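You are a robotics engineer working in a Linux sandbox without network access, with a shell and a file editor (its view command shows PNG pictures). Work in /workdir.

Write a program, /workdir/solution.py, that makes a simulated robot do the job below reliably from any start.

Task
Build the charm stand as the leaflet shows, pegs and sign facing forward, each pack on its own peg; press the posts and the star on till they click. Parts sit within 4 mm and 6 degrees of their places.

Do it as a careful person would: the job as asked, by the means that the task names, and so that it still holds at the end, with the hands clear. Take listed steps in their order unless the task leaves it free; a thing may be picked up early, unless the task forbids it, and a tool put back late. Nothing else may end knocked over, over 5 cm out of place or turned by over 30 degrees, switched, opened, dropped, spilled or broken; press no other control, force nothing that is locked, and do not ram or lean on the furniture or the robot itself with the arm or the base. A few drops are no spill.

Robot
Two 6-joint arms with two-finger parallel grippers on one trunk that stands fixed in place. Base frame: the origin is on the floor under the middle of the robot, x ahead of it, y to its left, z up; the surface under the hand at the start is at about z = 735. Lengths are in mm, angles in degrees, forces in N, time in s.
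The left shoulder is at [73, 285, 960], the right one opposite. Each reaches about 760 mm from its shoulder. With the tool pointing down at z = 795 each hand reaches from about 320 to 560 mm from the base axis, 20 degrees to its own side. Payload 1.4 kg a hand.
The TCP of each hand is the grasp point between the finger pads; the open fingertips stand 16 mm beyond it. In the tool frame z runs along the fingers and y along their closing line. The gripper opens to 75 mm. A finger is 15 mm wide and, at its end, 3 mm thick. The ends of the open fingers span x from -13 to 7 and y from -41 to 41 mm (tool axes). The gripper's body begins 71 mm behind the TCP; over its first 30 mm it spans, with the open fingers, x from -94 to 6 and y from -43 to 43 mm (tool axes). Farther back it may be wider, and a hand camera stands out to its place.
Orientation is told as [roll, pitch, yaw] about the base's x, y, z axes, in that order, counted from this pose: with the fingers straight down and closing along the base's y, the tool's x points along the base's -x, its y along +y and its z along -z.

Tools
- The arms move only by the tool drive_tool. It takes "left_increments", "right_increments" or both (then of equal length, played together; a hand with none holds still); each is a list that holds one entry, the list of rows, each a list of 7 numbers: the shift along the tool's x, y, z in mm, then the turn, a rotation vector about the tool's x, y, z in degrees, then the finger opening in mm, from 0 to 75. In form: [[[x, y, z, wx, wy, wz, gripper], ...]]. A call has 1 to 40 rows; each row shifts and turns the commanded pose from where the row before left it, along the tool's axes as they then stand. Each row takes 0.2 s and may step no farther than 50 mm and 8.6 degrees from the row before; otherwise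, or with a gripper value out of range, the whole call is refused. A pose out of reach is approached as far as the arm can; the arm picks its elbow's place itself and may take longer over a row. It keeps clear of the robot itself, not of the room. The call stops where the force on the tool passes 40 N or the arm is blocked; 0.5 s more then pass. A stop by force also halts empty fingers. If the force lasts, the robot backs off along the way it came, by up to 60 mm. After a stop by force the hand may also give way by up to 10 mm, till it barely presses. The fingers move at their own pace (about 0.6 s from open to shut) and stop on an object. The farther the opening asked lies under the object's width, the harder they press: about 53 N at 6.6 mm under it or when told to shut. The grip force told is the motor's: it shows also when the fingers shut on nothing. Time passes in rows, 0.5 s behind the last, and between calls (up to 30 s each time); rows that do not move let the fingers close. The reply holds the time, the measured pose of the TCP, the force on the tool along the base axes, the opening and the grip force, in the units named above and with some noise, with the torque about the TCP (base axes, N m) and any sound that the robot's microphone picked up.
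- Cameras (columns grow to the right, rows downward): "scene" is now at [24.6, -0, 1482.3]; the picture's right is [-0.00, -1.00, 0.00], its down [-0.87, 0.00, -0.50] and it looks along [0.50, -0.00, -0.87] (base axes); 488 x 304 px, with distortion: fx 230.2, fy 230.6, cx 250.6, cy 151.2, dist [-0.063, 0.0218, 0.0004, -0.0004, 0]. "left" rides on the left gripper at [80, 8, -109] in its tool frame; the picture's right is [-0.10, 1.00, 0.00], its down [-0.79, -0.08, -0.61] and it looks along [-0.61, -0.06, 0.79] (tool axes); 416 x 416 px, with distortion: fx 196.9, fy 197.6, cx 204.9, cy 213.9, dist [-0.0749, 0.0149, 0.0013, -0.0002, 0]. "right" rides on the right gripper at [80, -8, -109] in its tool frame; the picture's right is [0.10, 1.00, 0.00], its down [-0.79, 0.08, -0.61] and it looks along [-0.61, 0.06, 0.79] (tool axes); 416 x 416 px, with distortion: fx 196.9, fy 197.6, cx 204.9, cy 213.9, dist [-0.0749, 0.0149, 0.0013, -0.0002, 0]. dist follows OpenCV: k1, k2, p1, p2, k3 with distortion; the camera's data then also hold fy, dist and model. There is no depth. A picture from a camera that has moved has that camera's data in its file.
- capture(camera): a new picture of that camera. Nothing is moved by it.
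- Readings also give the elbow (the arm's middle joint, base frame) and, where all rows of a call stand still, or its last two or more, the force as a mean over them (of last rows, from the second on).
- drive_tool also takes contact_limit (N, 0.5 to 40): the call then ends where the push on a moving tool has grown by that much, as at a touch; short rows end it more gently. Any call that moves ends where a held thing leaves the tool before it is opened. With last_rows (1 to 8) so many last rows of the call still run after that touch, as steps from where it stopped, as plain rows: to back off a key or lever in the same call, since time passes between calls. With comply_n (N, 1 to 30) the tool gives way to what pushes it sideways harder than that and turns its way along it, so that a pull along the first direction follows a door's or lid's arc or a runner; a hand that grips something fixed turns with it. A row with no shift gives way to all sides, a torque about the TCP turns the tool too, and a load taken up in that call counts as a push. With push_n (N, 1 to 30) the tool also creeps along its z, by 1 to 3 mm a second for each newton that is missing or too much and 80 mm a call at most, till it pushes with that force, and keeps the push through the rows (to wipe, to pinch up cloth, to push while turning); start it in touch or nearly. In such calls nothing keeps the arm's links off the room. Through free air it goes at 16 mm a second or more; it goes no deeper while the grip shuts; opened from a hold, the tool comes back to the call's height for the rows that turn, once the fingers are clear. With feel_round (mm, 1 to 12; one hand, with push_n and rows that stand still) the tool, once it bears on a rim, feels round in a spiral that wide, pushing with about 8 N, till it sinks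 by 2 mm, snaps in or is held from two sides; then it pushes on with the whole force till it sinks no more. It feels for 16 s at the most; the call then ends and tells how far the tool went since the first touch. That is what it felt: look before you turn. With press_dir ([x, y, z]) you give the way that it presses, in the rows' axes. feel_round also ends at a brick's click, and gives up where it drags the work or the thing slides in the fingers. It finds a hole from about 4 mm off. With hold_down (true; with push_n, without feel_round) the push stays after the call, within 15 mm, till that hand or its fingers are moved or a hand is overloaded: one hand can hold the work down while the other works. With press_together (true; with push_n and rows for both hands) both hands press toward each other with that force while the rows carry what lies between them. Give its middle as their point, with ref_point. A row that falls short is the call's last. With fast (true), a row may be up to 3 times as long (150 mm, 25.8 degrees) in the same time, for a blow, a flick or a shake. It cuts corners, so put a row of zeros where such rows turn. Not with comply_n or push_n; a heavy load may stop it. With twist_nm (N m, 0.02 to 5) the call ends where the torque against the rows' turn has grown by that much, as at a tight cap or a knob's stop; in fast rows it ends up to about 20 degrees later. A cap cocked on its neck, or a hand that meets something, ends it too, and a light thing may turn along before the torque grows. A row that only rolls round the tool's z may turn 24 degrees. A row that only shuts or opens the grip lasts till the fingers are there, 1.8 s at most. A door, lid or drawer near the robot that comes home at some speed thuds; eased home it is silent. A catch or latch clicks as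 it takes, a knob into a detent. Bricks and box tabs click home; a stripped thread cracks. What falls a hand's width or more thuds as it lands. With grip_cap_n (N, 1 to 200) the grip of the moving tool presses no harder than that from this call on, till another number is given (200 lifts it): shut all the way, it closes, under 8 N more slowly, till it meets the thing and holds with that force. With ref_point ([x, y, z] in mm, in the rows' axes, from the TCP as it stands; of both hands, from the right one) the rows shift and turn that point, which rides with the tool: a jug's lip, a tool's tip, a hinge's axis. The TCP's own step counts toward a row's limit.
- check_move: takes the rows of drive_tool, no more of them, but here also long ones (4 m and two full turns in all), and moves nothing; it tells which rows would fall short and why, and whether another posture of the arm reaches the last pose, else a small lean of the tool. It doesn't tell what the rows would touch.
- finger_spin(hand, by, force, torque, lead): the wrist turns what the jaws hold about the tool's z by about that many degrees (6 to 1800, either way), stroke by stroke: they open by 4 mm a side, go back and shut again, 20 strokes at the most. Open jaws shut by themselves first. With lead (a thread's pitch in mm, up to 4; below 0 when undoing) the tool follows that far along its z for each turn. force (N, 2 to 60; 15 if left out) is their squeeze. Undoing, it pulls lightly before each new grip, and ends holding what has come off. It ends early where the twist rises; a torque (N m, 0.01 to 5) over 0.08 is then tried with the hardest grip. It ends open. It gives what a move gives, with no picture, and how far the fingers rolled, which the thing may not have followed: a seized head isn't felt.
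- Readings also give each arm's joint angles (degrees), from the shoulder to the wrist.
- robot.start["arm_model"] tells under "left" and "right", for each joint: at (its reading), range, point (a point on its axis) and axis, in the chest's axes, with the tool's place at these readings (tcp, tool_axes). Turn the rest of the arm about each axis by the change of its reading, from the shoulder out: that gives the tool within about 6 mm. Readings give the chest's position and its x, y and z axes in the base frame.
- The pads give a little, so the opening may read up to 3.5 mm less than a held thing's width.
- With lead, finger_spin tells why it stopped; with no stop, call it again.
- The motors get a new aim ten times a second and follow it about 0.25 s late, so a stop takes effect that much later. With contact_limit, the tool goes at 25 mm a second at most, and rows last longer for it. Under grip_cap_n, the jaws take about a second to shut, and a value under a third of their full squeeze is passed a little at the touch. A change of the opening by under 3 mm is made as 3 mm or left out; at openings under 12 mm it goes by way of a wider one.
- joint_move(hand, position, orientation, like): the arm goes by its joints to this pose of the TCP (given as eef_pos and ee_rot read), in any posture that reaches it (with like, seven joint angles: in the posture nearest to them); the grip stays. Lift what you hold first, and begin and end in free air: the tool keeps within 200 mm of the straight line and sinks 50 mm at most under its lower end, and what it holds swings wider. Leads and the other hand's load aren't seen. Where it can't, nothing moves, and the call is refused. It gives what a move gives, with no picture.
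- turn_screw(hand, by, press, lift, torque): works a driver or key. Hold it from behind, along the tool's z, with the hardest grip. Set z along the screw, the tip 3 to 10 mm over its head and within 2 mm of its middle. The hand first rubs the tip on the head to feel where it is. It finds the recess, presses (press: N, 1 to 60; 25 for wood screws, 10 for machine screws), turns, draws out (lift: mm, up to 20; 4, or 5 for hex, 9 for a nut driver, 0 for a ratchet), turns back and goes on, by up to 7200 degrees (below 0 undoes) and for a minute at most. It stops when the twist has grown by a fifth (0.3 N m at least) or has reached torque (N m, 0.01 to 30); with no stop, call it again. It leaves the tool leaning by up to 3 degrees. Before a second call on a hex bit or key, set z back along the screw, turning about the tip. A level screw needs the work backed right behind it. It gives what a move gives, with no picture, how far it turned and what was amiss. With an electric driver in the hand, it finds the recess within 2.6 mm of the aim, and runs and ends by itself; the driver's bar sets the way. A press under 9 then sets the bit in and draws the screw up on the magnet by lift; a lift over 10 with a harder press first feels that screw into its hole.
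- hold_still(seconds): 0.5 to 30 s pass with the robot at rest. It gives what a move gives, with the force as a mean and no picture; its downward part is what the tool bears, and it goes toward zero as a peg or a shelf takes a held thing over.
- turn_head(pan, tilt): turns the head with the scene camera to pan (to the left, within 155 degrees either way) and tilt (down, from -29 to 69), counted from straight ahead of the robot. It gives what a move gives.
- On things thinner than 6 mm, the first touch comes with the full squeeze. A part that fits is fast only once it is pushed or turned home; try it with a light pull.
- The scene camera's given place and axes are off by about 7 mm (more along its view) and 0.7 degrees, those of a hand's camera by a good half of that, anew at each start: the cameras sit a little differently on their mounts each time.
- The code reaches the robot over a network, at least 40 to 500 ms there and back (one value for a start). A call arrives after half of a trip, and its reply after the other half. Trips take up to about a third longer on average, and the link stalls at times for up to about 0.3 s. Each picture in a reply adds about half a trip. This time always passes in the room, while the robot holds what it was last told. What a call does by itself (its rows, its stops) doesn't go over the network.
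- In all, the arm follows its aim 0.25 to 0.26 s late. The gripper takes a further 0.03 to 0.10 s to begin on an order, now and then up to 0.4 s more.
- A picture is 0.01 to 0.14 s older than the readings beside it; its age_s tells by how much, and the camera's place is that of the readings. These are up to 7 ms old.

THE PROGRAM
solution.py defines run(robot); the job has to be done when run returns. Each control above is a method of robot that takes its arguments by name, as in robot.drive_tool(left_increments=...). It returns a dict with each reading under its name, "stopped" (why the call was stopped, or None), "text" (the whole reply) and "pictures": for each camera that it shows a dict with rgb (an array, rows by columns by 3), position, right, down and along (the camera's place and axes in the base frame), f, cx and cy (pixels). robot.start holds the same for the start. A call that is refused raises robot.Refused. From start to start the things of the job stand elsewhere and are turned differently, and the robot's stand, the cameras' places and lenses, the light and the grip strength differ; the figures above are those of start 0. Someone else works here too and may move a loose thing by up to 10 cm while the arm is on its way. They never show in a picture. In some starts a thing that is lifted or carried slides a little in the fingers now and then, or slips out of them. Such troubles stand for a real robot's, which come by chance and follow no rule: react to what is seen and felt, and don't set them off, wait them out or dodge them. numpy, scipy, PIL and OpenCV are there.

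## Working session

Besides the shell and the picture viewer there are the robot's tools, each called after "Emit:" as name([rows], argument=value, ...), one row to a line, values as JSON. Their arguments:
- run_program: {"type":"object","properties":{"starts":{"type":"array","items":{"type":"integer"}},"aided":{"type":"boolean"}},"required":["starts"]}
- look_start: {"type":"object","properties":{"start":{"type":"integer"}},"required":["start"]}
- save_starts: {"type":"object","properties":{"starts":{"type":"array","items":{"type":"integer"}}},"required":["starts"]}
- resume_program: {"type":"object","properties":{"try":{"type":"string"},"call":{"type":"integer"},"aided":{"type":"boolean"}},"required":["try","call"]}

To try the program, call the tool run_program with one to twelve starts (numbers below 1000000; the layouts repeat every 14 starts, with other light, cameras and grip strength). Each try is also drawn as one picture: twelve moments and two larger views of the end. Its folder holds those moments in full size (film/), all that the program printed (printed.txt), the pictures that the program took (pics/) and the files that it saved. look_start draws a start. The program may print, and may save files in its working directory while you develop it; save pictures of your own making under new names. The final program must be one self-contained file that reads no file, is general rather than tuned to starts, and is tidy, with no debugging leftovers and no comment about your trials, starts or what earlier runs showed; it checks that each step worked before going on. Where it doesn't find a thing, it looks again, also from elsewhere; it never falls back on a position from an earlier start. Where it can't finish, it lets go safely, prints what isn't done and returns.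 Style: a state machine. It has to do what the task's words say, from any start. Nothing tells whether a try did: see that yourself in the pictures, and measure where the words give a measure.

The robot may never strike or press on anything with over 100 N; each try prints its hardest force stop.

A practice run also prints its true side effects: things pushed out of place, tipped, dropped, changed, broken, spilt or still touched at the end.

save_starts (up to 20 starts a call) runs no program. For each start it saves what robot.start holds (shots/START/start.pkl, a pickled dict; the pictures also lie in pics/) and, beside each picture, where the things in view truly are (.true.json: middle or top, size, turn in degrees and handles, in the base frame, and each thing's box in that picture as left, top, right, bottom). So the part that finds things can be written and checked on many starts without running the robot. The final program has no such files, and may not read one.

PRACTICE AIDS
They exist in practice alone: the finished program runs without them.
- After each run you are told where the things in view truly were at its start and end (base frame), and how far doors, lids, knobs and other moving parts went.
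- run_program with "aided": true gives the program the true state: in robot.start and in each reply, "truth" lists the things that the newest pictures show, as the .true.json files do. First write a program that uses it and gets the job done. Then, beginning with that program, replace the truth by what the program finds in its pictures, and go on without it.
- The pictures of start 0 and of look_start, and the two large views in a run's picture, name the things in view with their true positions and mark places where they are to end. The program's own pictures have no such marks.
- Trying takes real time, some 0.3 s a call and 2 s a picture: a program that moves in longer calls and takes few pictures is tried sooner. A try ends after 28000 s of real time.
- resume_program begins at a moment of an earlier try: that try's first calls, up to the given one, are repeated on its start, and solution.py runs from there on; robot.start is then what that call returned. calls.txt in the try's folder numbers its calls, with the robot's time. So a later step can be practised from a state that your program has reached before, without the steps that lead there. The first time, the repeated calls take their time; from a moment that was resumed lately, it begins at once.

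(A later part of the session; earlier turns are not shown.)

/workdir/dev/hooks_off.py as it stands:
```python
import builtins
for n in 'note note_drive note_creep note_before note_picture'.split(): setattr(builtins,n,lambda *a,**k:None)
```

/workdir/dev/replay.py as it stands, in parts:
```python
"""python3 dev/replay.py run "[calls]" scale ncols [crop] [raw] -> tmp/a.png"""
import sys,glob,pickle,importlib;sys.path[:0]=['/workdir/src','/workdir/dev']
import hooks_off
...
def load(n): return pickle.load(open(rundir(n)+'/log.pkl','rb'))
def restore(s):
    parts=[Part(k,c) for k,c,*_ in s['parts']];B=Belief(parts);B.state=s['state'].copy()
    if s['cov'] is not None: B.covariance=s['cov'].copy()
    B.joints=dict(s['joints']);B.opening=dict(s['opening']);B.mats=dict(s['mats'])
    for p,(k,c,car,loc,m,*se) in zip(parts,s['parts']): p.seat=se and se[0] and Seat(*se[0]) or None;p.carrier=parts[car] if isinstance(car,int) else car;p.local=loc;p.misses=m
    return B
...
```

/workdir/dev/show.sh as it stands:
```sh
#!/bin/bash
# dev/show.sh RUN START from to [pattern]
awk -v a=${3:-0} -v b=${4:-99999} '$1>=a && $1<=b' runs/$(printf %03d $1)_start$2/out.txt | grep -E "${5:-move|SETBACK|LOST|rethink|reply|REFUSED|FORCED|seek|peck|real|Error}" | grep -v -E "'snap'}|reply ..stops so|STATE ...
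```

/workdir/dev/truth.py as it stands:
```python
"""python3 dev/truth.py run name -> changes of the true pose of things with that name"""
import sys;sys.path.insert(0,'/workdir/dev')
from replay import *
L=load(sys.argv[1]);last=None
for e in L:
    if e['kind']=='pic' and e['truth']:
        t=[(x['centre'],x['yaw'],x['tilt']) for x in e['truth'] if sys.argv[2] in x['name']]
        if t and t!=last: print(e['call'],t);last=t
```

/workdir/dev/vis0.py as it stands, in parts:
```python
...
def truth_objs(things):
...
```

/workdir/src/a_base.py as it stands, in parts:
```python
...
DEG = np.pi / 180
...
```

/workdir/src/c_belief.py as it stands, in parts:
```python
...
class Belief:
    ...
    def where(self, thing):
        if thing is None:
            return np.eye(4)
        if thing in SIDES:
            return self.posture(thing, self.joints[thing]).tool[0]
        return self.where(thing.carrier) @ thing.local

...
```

```bash
cd /workdir; W=150 dev/show.sh 33 89 250 2000 "move|SETBACK|LOST|inspect|peck|reply|rethink|sits (post|rail)" | head -70
```

```text
255 move post post1@112 <R w22 at[720 -191 778] p45 y-11 c1.5> <R w22 at[520 57 876] p45 y90 c2.1>
280 peck 0 -4.35 1.00 [-0.1 -0.4 9.6]
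293 move post post1@-112 <R w22 at[741 -276 778] p52 y-8 c0.9> <R w22 at[519 -168 875] p52 y89 c2.2>
314 SETBACK the R arm does not get to its place
316 move post post1@-112 <R w22 at[741 -276 778] p52 y-8 c2.4> <R w22 at[519 -168 875] p52 y89 c2.2>
336 peck 0 -0.73 3.20 [-0.6 1.3 13.3]
354 peck 1 -3.56 -0.60 [0.4 0.3 10.4]
368 move rail None <L w22 at[581 202 755] p29 y-93 c0.8> <L w22 at[410 199 755] p29 y-109 c0.0>
377 SETBACK the L hand meets something
379 move rail rail1@0 <L w4.6 at[569 225 758] p37 y-1 c4.2> <L w4.6 at[486 -50 922] p37 y0 c5.3>
386 LOST rail
386 SETBACK the fingers missed the rail
393 inspect rail ([581.5 221.7 743.9] [-0.1 -0 -1 ]) 0.98 (0.91 1.00 0.98)
395 inspect rail ([582.1 222.1 743.2] [-0.1 0 -1 ]) 1.92 (0.91 1.00 0.98) (0.94 1.00 0.93)
395 move rail None <L w4.6 at[569 223 755] p41 y-1 c7.5> <L w4.6 at[450 311 781] p-45 y-90 c6.0>
418 move rail rail1@0 <L w4.6 at[451 337 781] p-44 y89 c4.0> <L w4.6 at[485 -50 921] p45 y0 c5.6>
438 peck 0 -4.92 0.30 [-0.1 1.1 24.2 0.4 1.1 22 ]
442 SETBACK one end of the rail does not go on
443 reply {'heard': 'pop'}
445 rethink rail rail1@0 <L w4.6 at[484 -51 924] p44 y-9 c6.9>
470 peck 0 -4.34 0.30 [1.2 -0.3 23.7 2.1 -0.3 23.7]
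479 sits rail 20.05 [-0 -1.7 -9 ] [-5.6 0.2 -0 ]
482 sits rail 20.00 [-0.1 -1.7 -8.9] [-5.6 0.1 -0.1]
569 move rail rail1@0 <R w22 at[520 -87 914] p24 y89 c0.0> <R w22 at[520 -88 919] p30 y89 c0.4>
579 reply {'heard': 'pop'}
599 peck 0 -3.80 -0.50 [-0.4 -0.7 23.7 -0.5 -0.7 24.7]
611 sits rail 50.02 [0.5 0.1 -21.7] [-14.6 -0.4 -0.4]
614 sits rail 44.31 [0.9 2.7 -21.3] [-11.8 -1.9 -0.5]
691 move rail rail1@0 <R w22 at[518 -78 905] p17 y90 c0.0> <R w22 at[518 -86 919] p29 y89 c0.4>
715 peck 0 -5.93 -0.70 [-0.1 1.1 22.1 0.8 1.1 22.1]
726 sits rail 44.99 [0.3 0.1 -19.8] [-13 0.3 -0.5]
729 sits rail 41.67 [0.4 0.8 -19.1] [-11.6 -1.9 -0.3]
730 move rail rail1@0 <R w22 at[519 -82 906] p18 y90 c0.0> <R w22 at[520 -87 918] p29 y89 c0.4>
764 peck 0 -4.94 -0.30 [0.4 0.8 23.3 0.2 0.8 22.8]
775 sits rail 45.40 [0.9 0 -18.1] [-14 0.7 -0.6]
778 sits rail 42.71 [1 0.5 -20.3] [-11.5 -3.6 -0.1]
779 move rail rail1@0 <R w22 at[520 -82 905] p18 y91 c0.0> <R w22 at[520 -87 918] p29 y89 c0.4>
783 move rail rail1@0 <R w22 at[519 -77 905] p17 y90 c0.0> <R w22 at[520 -87 918] p29 y89 c0.4>
817 peck 0 -4.75 -0.40 [0.4 1.2 23.9 1.3 1.2 22.6]
829 sits rail 44.43 [1.1 0.3 -17.8] [-13.7 -1.2 0.1]
832 sits rail 43.20 [1.3 0.4 -20.9] [-11.5 -3.9 0.4]
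833 move rail rail1@0 <R w22 at[520 -82 905] p18 y91 c0.0> <R w22 at[520 -87 918] p29 y89 c0.4>
837 move rail rail1@0 <R w22 at[519 -76 905] p17 y90 c0.0> <R w22 at[520 -87 918] p29 y89 c0.4>
862 peck 0 -1.43 5.00 [1.5 1.1 26.9 1.8 1.1 26.2]
892 peck 1 -4.14 -0.50 [0.9 0.9 23.8 0.8 0.9 24 ]
904 sits rail 45.32 [0.6 0.5 -18.2] [-13.9 -2.7 -0.5]
907 sits rail 43.56 [1 1.1 -20.5] [-11.9 -4.9 -0.2]
908 move rail rail1@0 <R w22 at[519 -81 905] p17 y91 c0.0> <R w22 at[520 -87 918] p29 y89 c0.4>
912 move rail rail1@0 <R w22 at[518 -77 906] p17 y90 c0.0> <R w22 at[520 -87 918] p29 y89 c0.4>
966 peck 0 -4.23 -0.40 [0.5 0.5 23.5 0.4 0.5 24.1]
978 sits rail 44.91 [1 -0 -19.9] [-12.9 3.1 -0.2]
981 sits rail 42.76 [1.4 1.5 -20.1] [-11.7 0.1 0 ]
982 move rail rail1@0 <R w22 at[522 -83 905] p25 y89 c0.2> <R w22 at[520 -89 918] p37 y89 c0.8>
986 move rail rail1@0 <R w22 at[521 -78 905] p25 y89 c0.2> <R w22 at[520 -89 918] p37 y89 c0.8>
1010 peck 0 -6.35 0.30 [-0.6 0 21.6 -0.1 0 21.8]
1020 sits rail 38.84 [1.5 0.3 -18.7] [-10.3 1.7 -0.5]
1023 sits rail 42.65 [1.7 1.3 -19.6] [-11.8 -0.5 -0.2]
1024 move rail rail1@0 <R w22 at[522 -82 906] p25 y89 c0.2> <R w22 at[520 -88 918] p37 y89 c0.8>
1063 peck 0 -3.70 -0.10 [1 0.9 24.9 0.9 0.9 23.7]
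1075 sits rail 44.37 [0.4 0.1 -17.7] [-13.7 -2.3 -0.2]
1078 sits rail 44.07 [0.6 0.1 -20.3] [-12.2 -1.9 -0.4]
1079 move rail rail1@0 <R w22 at[520 -83 906] p25 y90 c0.2> <R w22 at[520 -88 918] p37 y89 c0.8>
1118 peck 0 -5.60 -0.60 [-0.9 1.1 22.4 -0.1 1.1 22.4]
1130 sits rail 47.23 [-0.1 0.4 -20.4] [-13.8 -0.1 -0.3]
1133 sits rail 43.31 [0.3 1.4 -20.4] [-11.8 -2.6 -0.1]
1134 move rail rail1@0 <R w22 at[519 -80 906] p18 y90 c0.0> <R w22 at[520 -87 919] p29 y89 c0.4>
1176 peck 0 -3.67 0.20 [1.4 0.8 24.3 1.4 0.8 24.4]
1189 sits rail 43.87 [0.6 0.4 -20.3] [-12.1 -0.6 0.2]
1192 sits rail 43.11 [0.9 1.2 -20.6] [-11.6 -3.1 0.3]
1193 move rail rail1@0 <R w22 at[520 -81 905] p18 y91 c0.0> <R w22 at[521 -87 918] p29 y89 c0.4>
```

```bash
cd /workdir; python3 dev/truth.py 33:89 rail | awk '$1>340 && $1<480' | cut -c1-160 | head -24; W=200 dev/show.sh 33 89 360 392 "." | cut -c1-170 | head -50
```

```text
367 [([483.0, -50.0, 826.0], -90.0, 1), ([546.0, 230.0, 742.0], -93.0, 0)]
379 [([483.0, -50.0, 826.0], -90.0, 1), ([566.0, 223.0, 742.0], -92.0, 0)]
389 [([483.0, -50.0, 826.0], -90.0, 1), ([567.0, 222.0, 742.0], -92.0, 0)]
405 [([483.0, -50.0, 826.0], -90.0, 1), ([436.0, 294.0, 891.0], -137.0, 53)]
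407 [([483.0, -50.0, 826.0], -90.0, 1), ([436.0, 321.0, 795.0], -179.0, 87)]
417 [([483.0, -50.0, 826.0], -90.0, 1), ([435.0, 324.0, 767.0], 180.0, 90)]
428 [([483.0, -50.0, 826.0], -90.0, 1), ([432.0, -13.0, 1034.0], 89.0, 179)]
430 [([483.0, -50.0, 826.0], -90.0, 1), ([483.0, -50.0, 952.0], 90.0, 179)]
435 [([483.0, -50.0, 826.0], -90.0, 1), ([484.0, -51.0, 939.0], 90.0, 179)]
439 [([483.0, -50.0, 826.0], -90.0, 1), ([483.0, -50.0, 929.0], 90.0, 178)]
442 [([484.0, -50.0, 826.0], -90.0, 1), ([483.0, -50.0, 928.0], 90.0, 177)]
444 [([484.0, -50.0, 826.0], -90.0, 1), ([486.0, -48.0, 948.0], 91.0, 171)]
445 [([484.0, -50.0, 826.0], -90.0, 1), ([486.0, -47.0, 948.0], 91.0, 171)]
447 [([484.0, -50.0, 826.0], -90.0, 1), ([481.0, -52.0, 954.0], 90.0, 177)]
463 [([484.0, -50.0, 826.0], -90.0, 1), ([482.0, -49.0, 939.0], 90.0, 177)]
468 [([484.0, -50.0, 826.0], -90.0, 1), ([482.0, -49.0, 937.0], 89.0, 178)]
471 [([484.0, -50.0, 826.0], -90.0, 1), ([484.0, -50.0, 930.0], 89.0, 178)]
479 [([484.0, -50.0, 826.0], -90.0, 1), ([485.0, -50.0, 896.0], 88.0, 174)]
360 sink 4.51 [519.2 -159 ] 0.10
361 press 8 [518.6 -161 832.8] 5.80
362 press 12 [518 -162.1 830.8] 12.70
363 relax [518.5 -171.2 876.5] 3.50
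364 relax [518.4 -170.7 877 ] 4.80
364 STATE let_go
366 STATE check
367 pic R *foot:79/90/89
367 STATE choose
368 pic scene *foot:95/99/11
368 STATE plan
368 move rail None <L w22 at[581 202 755] p29 y-93 c0.8> <L w22 at[410 199 755] p29 y-109 c0.0>
368 STATE reach
372 pic L *foot:77/93/97 *rail:96/100/55
374 pic L *foot:76/99/46 *rail:90/100/69 blue:55/0/30!
374 STATE grasp
374 run 59.28 [-3.4 -0.1 0.1] [-0.5 0.7 0.3] -0.90
375 run 10.88 [6.1 4.5 -1.9] [1 -0.6 0.2] 9.20
376 run 10.31 [-1.5 3.5 -1.4] [1.2 -0.1 -0.2] 13.00
377 SETBACK the L hand meets something
377 STATE recover
378 STATE choose
379 jump rail [19.6 -4.7 0 ] [-0 0 1.7] 0.37 0.68
379 pic scene *foot:81/99/96
379 STATE plan
379 move rail rail1@0 <L w4.6 at[569 225 758] p37 y-1 c4.2> <L w4.6 at[486 -50 922] p37 y0 c5.3>
379 STATE reach
381 jump purple pack [-1.4 3.2 -0.3] [0 0 -10.1] 0.69 0.71
381 pic L *foot:80/99/21 *rail:96/100/66
383 pic L *foot:88/100/3 *rail:90/100/100
383 STATE grasp
383 run 50.74 [0.3 -0.4 0.1] [0 -0.3 0.5] -2.00
384 run 11.66 [-1.2 -0.4 -0.6] [0.2 0.4 -0.1] 1.20
385 run 0.96 [0.3 1.1 0.1] [0.1 0.2 -0 ] 0.50
386 closed 0.00
386 LOST rail
386 SETBACK the fingers missed the rail
386 STATE recover
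388 STATE choose
389 pic scene *foot:81/99/96
389 STATE search
391 pic scene *foot:81/99/96
```

```bash
cd /workdir; python3 dev/replay.py 33:89 "[372,374,383,393,395,468]" 1.25 3 | tail -1
```

```text
(no output)
```

View /workdir/tmp/a.png

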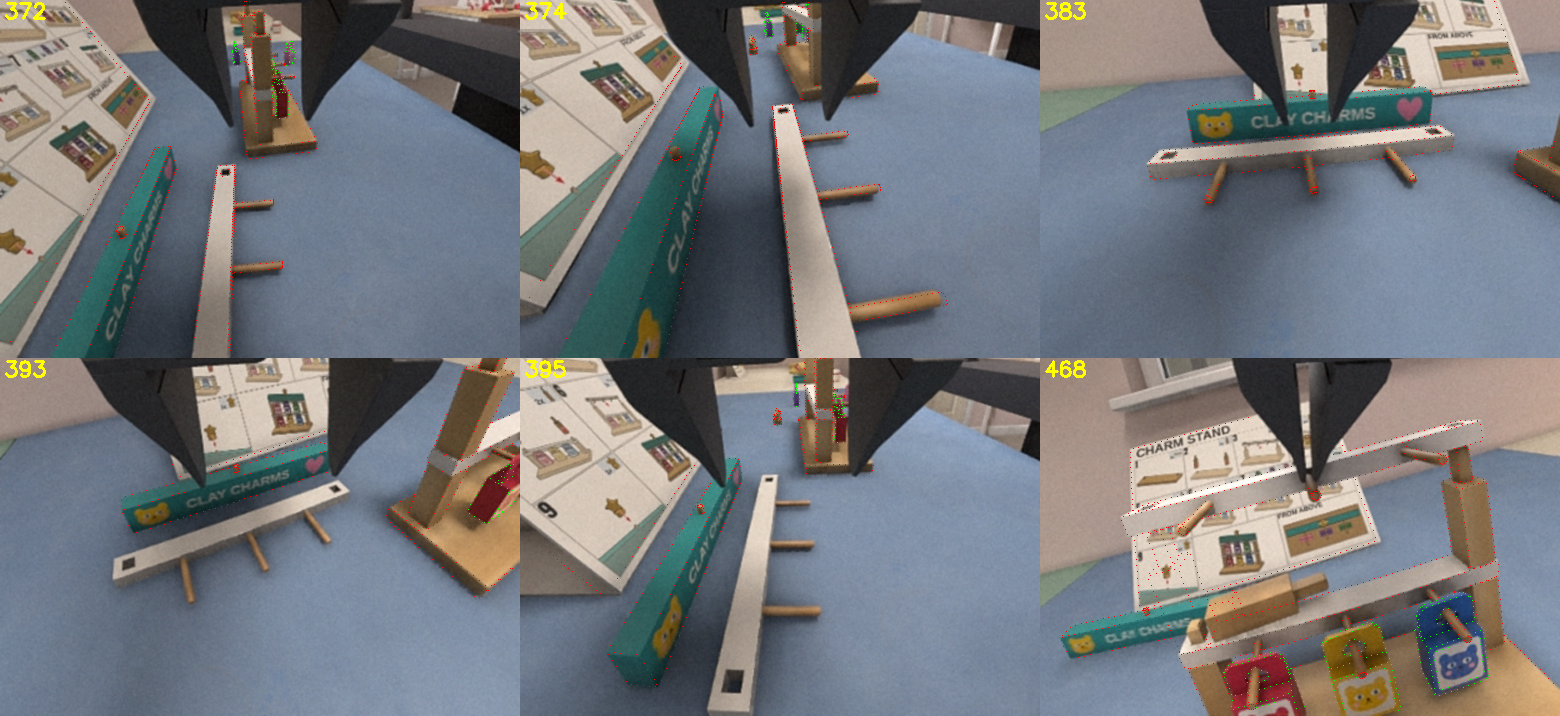

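```bash
cd /workdir; cat > dev/calib.py <<'E'
"""dev/calib.py RUN:START from to : arm parameters and errors of the belief against the truth"""
import sys;sys.path[:0]=['/workdir/dev','/workdir/tmp']
from replay import *
import vis0
np.set_printoptions(precision=1,suppress=True,linewidth=220,sign=' ')
a,b=int(sys.argv[2]),int(sys.argv[3]);cam=sys.argv[4] if len(sys.argv)>4 else None
for e in load(sys.argv[1]):
    if e['kind']!='pic' or not a<=e['call']<=b or cam and e['camera']!=cam: continue
    B=restore({**e['after'],'cov':e['before']['cov']});h=e['camera']
    tr=e['truth'];tr=tr['things'] if isinstance(tr,dict) else tr
    T=vis0.truth_objs(tr) if tr else []
    errs=[]
    for p,f in zip(B.parts,e['fits']):
        if p.local is None or not f or p.kind=='leaflet': continue
        c=[np.array(B.where(p)[:3,3]-M[:3,3]) for k,M,n in T if k==p.kind and (k!='pack' or p.colour in n)]
        if c: errs.append((min(c,key=np.linalg.norm),f[0]))
    E=np.array([x[0] for x in errs]) if errs else np.zeros((1,3))
    s='' if h=='scene' else 'off%s flex%s base%s mount%s'%(B[h,'offset'],B[h,'flex'][[3,4]],np.r_[B[h,'base'][:3],B[h,'base'][3:5]/DEG],np.r_[B[h,'mount'][:3],B[h,'mount'][3:]/DEG])
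    print(e['call'],h[0],'n%d e%.0f'%(len(errs),100*np.mean([x[1] for x in errs] or [0])),np.median(E,0).round(),s.replace('  ',' '))
E
python3 dev/calib.py 33:85 0 50 | sed 's/\[ /[/g; s/  */ /g'; python3 dev/calib.py 33:89 0 480 left | sed 's/\[ /[/g; s/  */ /g' | awk 'NR<7 || NR%3==0' | head -20
```

```text
6 s n0 e0 [0. 0. 0.] 
6 s n14 e79 [-2. -7. 0.] 
8 l n8 e78 [-1. -6. -0.] off[0.1 -0.2 -0.5 -1.9 -0.1 1.8] flex[-0. 0.] base[-5.4 -0.5 0.3 -0. -0.2] mount[5.2 -3. 1.6 -0. 0.2 -0.1]
10 l n12 e79 [-2. -9. -0.] off[0.3 -0.2 0. -1.9 0.3 1.8] flex[-0. -0.] base[-4.7 -1.9 -0.1 -0.2 -0. ] mount[5.3 -3.2 1.6 -0.1 0.1 -0.2]
12 l n13 e79 [-2. -8. -0.] off[0.3 -0.2 -0.2 -1.3 0.2 1.9] flex[-0.2 -0. ] base[-4.5 -1.9 0.3 -0.1 -0.1] mount[5.3 -3.5 1.5 -0.3 0.1 -0.2]
14 l n5 e88 [0. -6. -0.] off[0.5 -0.3 0.2 -1.2 0.4 2.3] flex[-0.3 -0.8] base[-3.8 -0.6 -1.4 -0.1 -0.7] mount[5.3 -3.7 1.8 -0.3 0.1 -0.2]
17 r n6 e49 [-0. -10. -0.] off[-0.3 0.2 0.3 -2.8 3.5 -0. ] flex[-0. -0.1] base[-14.1 -0.8 -1.6 -0.2 0.5] mount[0.2 -0.6 0.9 0. -0.1 -0.1]
19 r n10 e49 [ 0. -15. -0.] off[-0.4 0.1 0.4 -2.7 3.3 0. ] flex[0. -0.3] base[-16.1 0.1 -1.6 -0.4 0.4] mount[-0.5 -0.3 4.3 0. -0.2 -0.1]
21 r n12 e40 [-1. -8. 0.] off[-0.3 -0.2 0.8 -2.5 3.6 0.1] flex[-0.2 -0.1] base[-18.5 3.1 -2.1 -0.5 0.6] mount[-4.5 0.7 5.8 -0.2 -0.1 0.1]
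23 r n10 e74 [-1. -21. 0.] off[-0.9 -0. 0.5 -1.8 3.3 -0.9] flex[-0. -0.1] base[-8.3 7.2 -4.7 -0.4 1.5] mount[1.3 1. 0.6 -0.1 -0.1 -0. ]
24 s n8 e78 [ 1. -10. 0.] 
26 s n13 e78 [ 1. -12. -0.] 
28 r n13 e71 [ 4. -12. 0.] off[-0.8 1.6 0.7 -1.6 2.9 -0.9] flex[-0.3 0.2] base[-8. 6.6 -3.6 -0.9 0.8] mount[1.7 1. 0.2 -0.1 -0.3 -0.1]
30 r n5 e67 [1. -9. 0.] off[-0.8 1.4 0.8 -1.7 2.9 -1.1] flex[-0.3 -0.2] base[-8.1 7. -3.3 -0.8 0.8] mount[1.8 1.1 0.5 -0.1 -0.3 -0.1]
33 l n8 e73 [ 7. -11. -0.] off[-0.3 -0.4 0.4 -1. 0.6 2.3] flex[-0.2 0.1] base[-9. -7. -2.3 -0.4 -0.9] mount[5.2 -3.8 1.4 -0.5 0.2 -0.2]
37 r n10 e40 [ 4. -11. -0.] off[-0.8 1.4 0.9 -1.7 2.6 -0.8] flex[-0.4 -0.8] base[-7.5 6.6 -3.1 -1.1 0.8] mount[1.6 1. 0.6 -0.1 -0.2 -0.1]
38 s n14 e78 [ 1. -10. 0.] 
40 s n13 e78 [0. -9. -0.] 
42 r n9 e66 [ 3. -12. -0.] off[-0.7 1.2 1.6 -2.2 2.6 -0.7] flex[-0.4 -0.9] base[-6.7 7.5 -0.5 -1.2 1. ] mount[1.8 1.1 0.5 -0.1 -0.3 -0.1]
44 r n11 e31 [-2. -12. 0.] off[-0.7 1. 1.6 -2.1 2.6 -0.7] flex[-0.6 -0.5] base[-6.4 7.6 -0.2 -1.2 1. ] mount[1.7 0.9 0.7 -0.1 -0.3 -0.1]
47 l n10 e76 [-1. -15. -0.] off[-0.1 -0.4 0.1 -0.8 0.4 2.4] flex[-0.3 0.2] base[-8.8 -4.5 -2.4 -0.2 -0.7] mount[5.2 -3.8 1.5 -0.4 0.2 -0.2]
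50 r n12 e70 [ 1. -12. -0.] off[-0.8 1.1 1.8 -2.2 2.6 -0.6] flex[-0.6 -0.4] base[-8.5 7. 0.7 -1.2 1. ] mount[1.9 0.9 0.7 -0.2 -0.4 -0.1]
8 l n14 e83 [15. 0. 0.] off[-0. -0.3 -0.6 -2.9 0.5 -1. ] flex[-0. 0.1] base[5.2 0.9 0.7 -0. -0.4] mount[0.2 -0. -2.2 -0. 0. 0. ]
10 l n13 e77 [17. 1. 0.] off[0. -0.5 -0.6 -2.7 0.5 -0.9] flex[0.1 0.3] base[6.5 0.9 -0.3 0. -0.5] mount[0.6 0.3 -0.3 -0.1 -0. -0. ]
12 l n12 e77 [18. 1. 0.] off[0.2 -0.6 -0. -3.2 0.5 -0.7] flex[0.1 0.2] base[5.4 0.8 0. 0. -0.5] mount[2.6 2.2 0.7 -0.1 0.1 -0. ]
14 l n5 e91 [18. 1. -0.] off[0.2 -0.5 0.1 -3.3 0.5 -0.7] flex[0.1 0.5] base[4.3 1.6 1.2 -0.1 -0.7] mount[2.8 1.9 2.7 0. 0.1 -0. ]
344 l n11 e85 [16. -0. 0.] off[0.2 -0.1 0. -3.4 0.4 -0.7] flex[0. 0.5] base[2.2 1. 1.4 -0.1 -0.9] mount[3. 2.3 2.5 0.1 0.1 -0. ]
348 l n11 e85 [16. -0. 0.] off[0.2 -0. 0. -3.4 0.4 -0.7] flex[0. 0.5] base[2.1 1.1 1.3 -0.1 -0.9] mount[3. 2.4 2.5 0.1 0.1 -0. ]
374 l n12 e69 [16. -0. -0.] off[0.2 0.8 0.3 -3.8 0.3 -0.6] flex[-0. 0.4] base[2.5 1.1 1.7 0. -1. ] mount[2.9 3.8 0.9 0.1 0.1 -0. ]
393 l n6 e86 [15. 0. 0.] off[0.1 0.7 -0.2 -3.3 0.4 -0.7] flex[-0. 0.7] base[0.9 0.7 1.1 0. -0.8] mount[3.4 3.7 1.3 -0.1 0. -0.1]
399 l n4 e94 [15. 0. 0.] off[0.1 0.6 -0.2 -3.2 0.4 -0.7] flex[-0. 0.7] base[1.1 0.7 1. 0. -0.8] mount[3.4 3.3 1.6 -0.1 0. -0.1]
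417 l n2 e87 [16. 6. 6.] off[0.1 0.7 -0.6 -3.2 0.5 -0.8] flex[0. 1.] base[0.7 0.5 0.5 -0. -0.8] mount[3.5 3.7 1.4 -0.1 0.1 -0.1]
428 l n12 e85 [15. 1. 0.] off[0.2 0.7 -0.2 -3.3 0.4 -0.7] flex[0. 1.2] base[1.6 0.7 2. -0.1 -1. ] mount[3. 2.4 1.8 -0.1 0.1 -0. ]
439 l n11 e87 [15. 1. 1.] off[0.2 0.6 -0.2 -3.3 0.4 -0.7] flex[0. 1.2] base[1.6 0.7 1.9 -0.1 -1. ] mount[3. 2.4 1.8 -0.1 0.1 -0. ]
447 l n11 e77 [15. 0. 1.] off[0.2 0.6 -0.2 -3.2 0.4 -0.7] flex[0. 1.2] base[1.6 0.7 1.7 -0.1 -1. ] mount[3. 2.4 1.7 -0.1 0.1 -0. ]
471 l n11 e77 [15. 1. 1.] off[0.2 0.5 -0.2 -3.2 0.4 -0.7] flex[0. 1.2] base[1.7 0.7 1.6 -0.1 -1. ] mount[3. 2.5 1.7 -0.1 0.2 -0. ]
```

```bash
cd /workdir; python3 dev/replay.py 33:85 "[17,19,21,23,37,44]" 1.25 3 | tail -1
```

```text
(no output)
```

View /workdir/tmp/a.png

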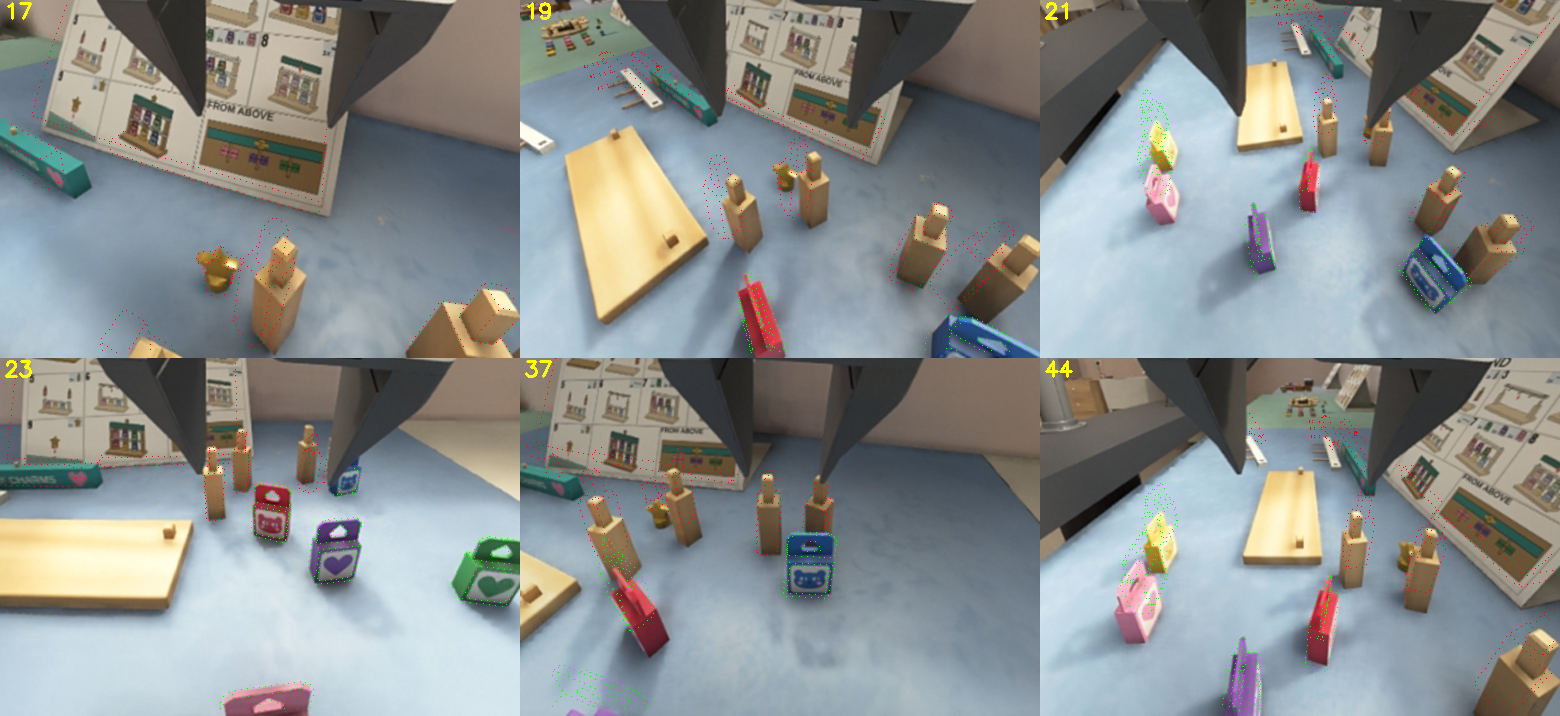

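```bash
cd /workdir; cat > tmp/x7.py <<'E'
import sys;sys.path[:0]=['/workdir/dev','/workdir/tmp']
from replay import *
import kin
np.set_printoptions(precision=1,suppress=True,linewidth=200)
for e in load('33:85'):
    if 13<=e['call']<=23:
        if e['kind']=='drive':
            h=e['hand'];r=e['reply'];print(e['call'],h,e['asked'][0],len(list(e['asked'][1].values())[0][0]),r[h+'_eef_pos'],r[h+'_ee_rot'],e['command'][:3,3],e['joints'],r['text'][:0])
        else: print(e['call'],'pic',e['camera'],np.array(e['data']['position']),np.array(e['data']['along']),[(p[0],np.round(np.array(f)*100).astype(int).tolist()) for p,f in zip(e['after']['parts'],e['fits']) if f][:7])
E
python3 tmp/x7.py | cut -c1-260
```

```text
13 left drive_tool 18 [359.1, 131.6, 882.3] [2.6, -33.2, 6.6] [361.  130.8 883.7] [ 36.5   6.3 123.1  26.9 114.   38.8] 
14 pic left [232.9 118.9 931.1] [ 0.9  0.1 -0.3] [('foot', [77, 36, 42]), ('sign', [94, 86, 81]), ('rail', [92, 100, 32]), ('rail', [89, 100, 100]), ('star', [86, 50, 16])]
15 left drive_tool 17 [230.4, 482.0, 970.3] [-0.5, 1.0, -1.2] [230.9 480.7 971.7] [-40.    2.9 104.   74.2  90.3 -41.2] 
16 right drive_tool 19 [613.2, -251.5, 903.7] [-1.1, -33.0, 20.7] [ 615.9 -250.5  902.9] [  3.7  46.5  60.   41.4  81.9 -14.3] 
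17 pic right [ 496.5 -302.8  951. ] [ 0.9  0.4 -0.3] [('foot', [67, 85, 51]), ('sign', [53, 86, 38]), ('post', [77, 100, 51]), ('post', [1, 100, 24]), ('post', [23, 94, 100]), ('star', [76, 97, 93])]
18 right drive_tool 9 [536.5, -302.5, 923.3] [3.1, -24.9, 39.3] [ 535.2 -302.2  926. ] [ -3.6  39.2  64.9  59.3  71.  -40.8] 
19 pic right [ 453.8 -390.1  987.5] [ 0.6  0.6 -0.5] [('foot', [59, 66, 57]), ('sign', [34, 62, 97]), ('rail', [28, 60, 100]), ('pack', [73, 92, 80]), ('pack', [81, 68, 41]), ('post', [20, 0, 95]), ('post', [65, 97, 100])]
20 right drive_tool 11 [467.7, -396.9, 934.1] [1.0, -18.7, 74.7] [ 467.3 -397.3  933.3] [-14.9  34.7  68.4  77.7  71.3 -89.9] 
21 pic right [ 447.6 -507.7 1011. ] [ 0.1  0.8 -0.6] [('foot', [37, 95, 37]), ('sign', [19, 28, 100]), ('rail', [19, 54, 100]), ('pack', [63, 85, 100]), ('pack', [10, 0, 100]), ('pack', [79, 65, 100]), ('pack', [33, 16, 100])]
22 right drive_tool 18 [374.8, -310.7, 892.9] [4.1, -33.7, -9.3] [ 376.1 -311.2  894.3] [ -3.   -6.9 135.3  17.7  89.4   5.2] 
23 pic right [ 247.4 -307.2  938.1] [ 0.9 -0.  -0.3] [('foot', [63, 35, 42]), ('sign', [69, 81, 43]), ('pack', [92, 99, 100]), ('pack', [10, 0, 100]), ('pack', [78, 60, 47]), ('pack', [78, 100, 29]), ('pack', [86, 100, 100])]
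```

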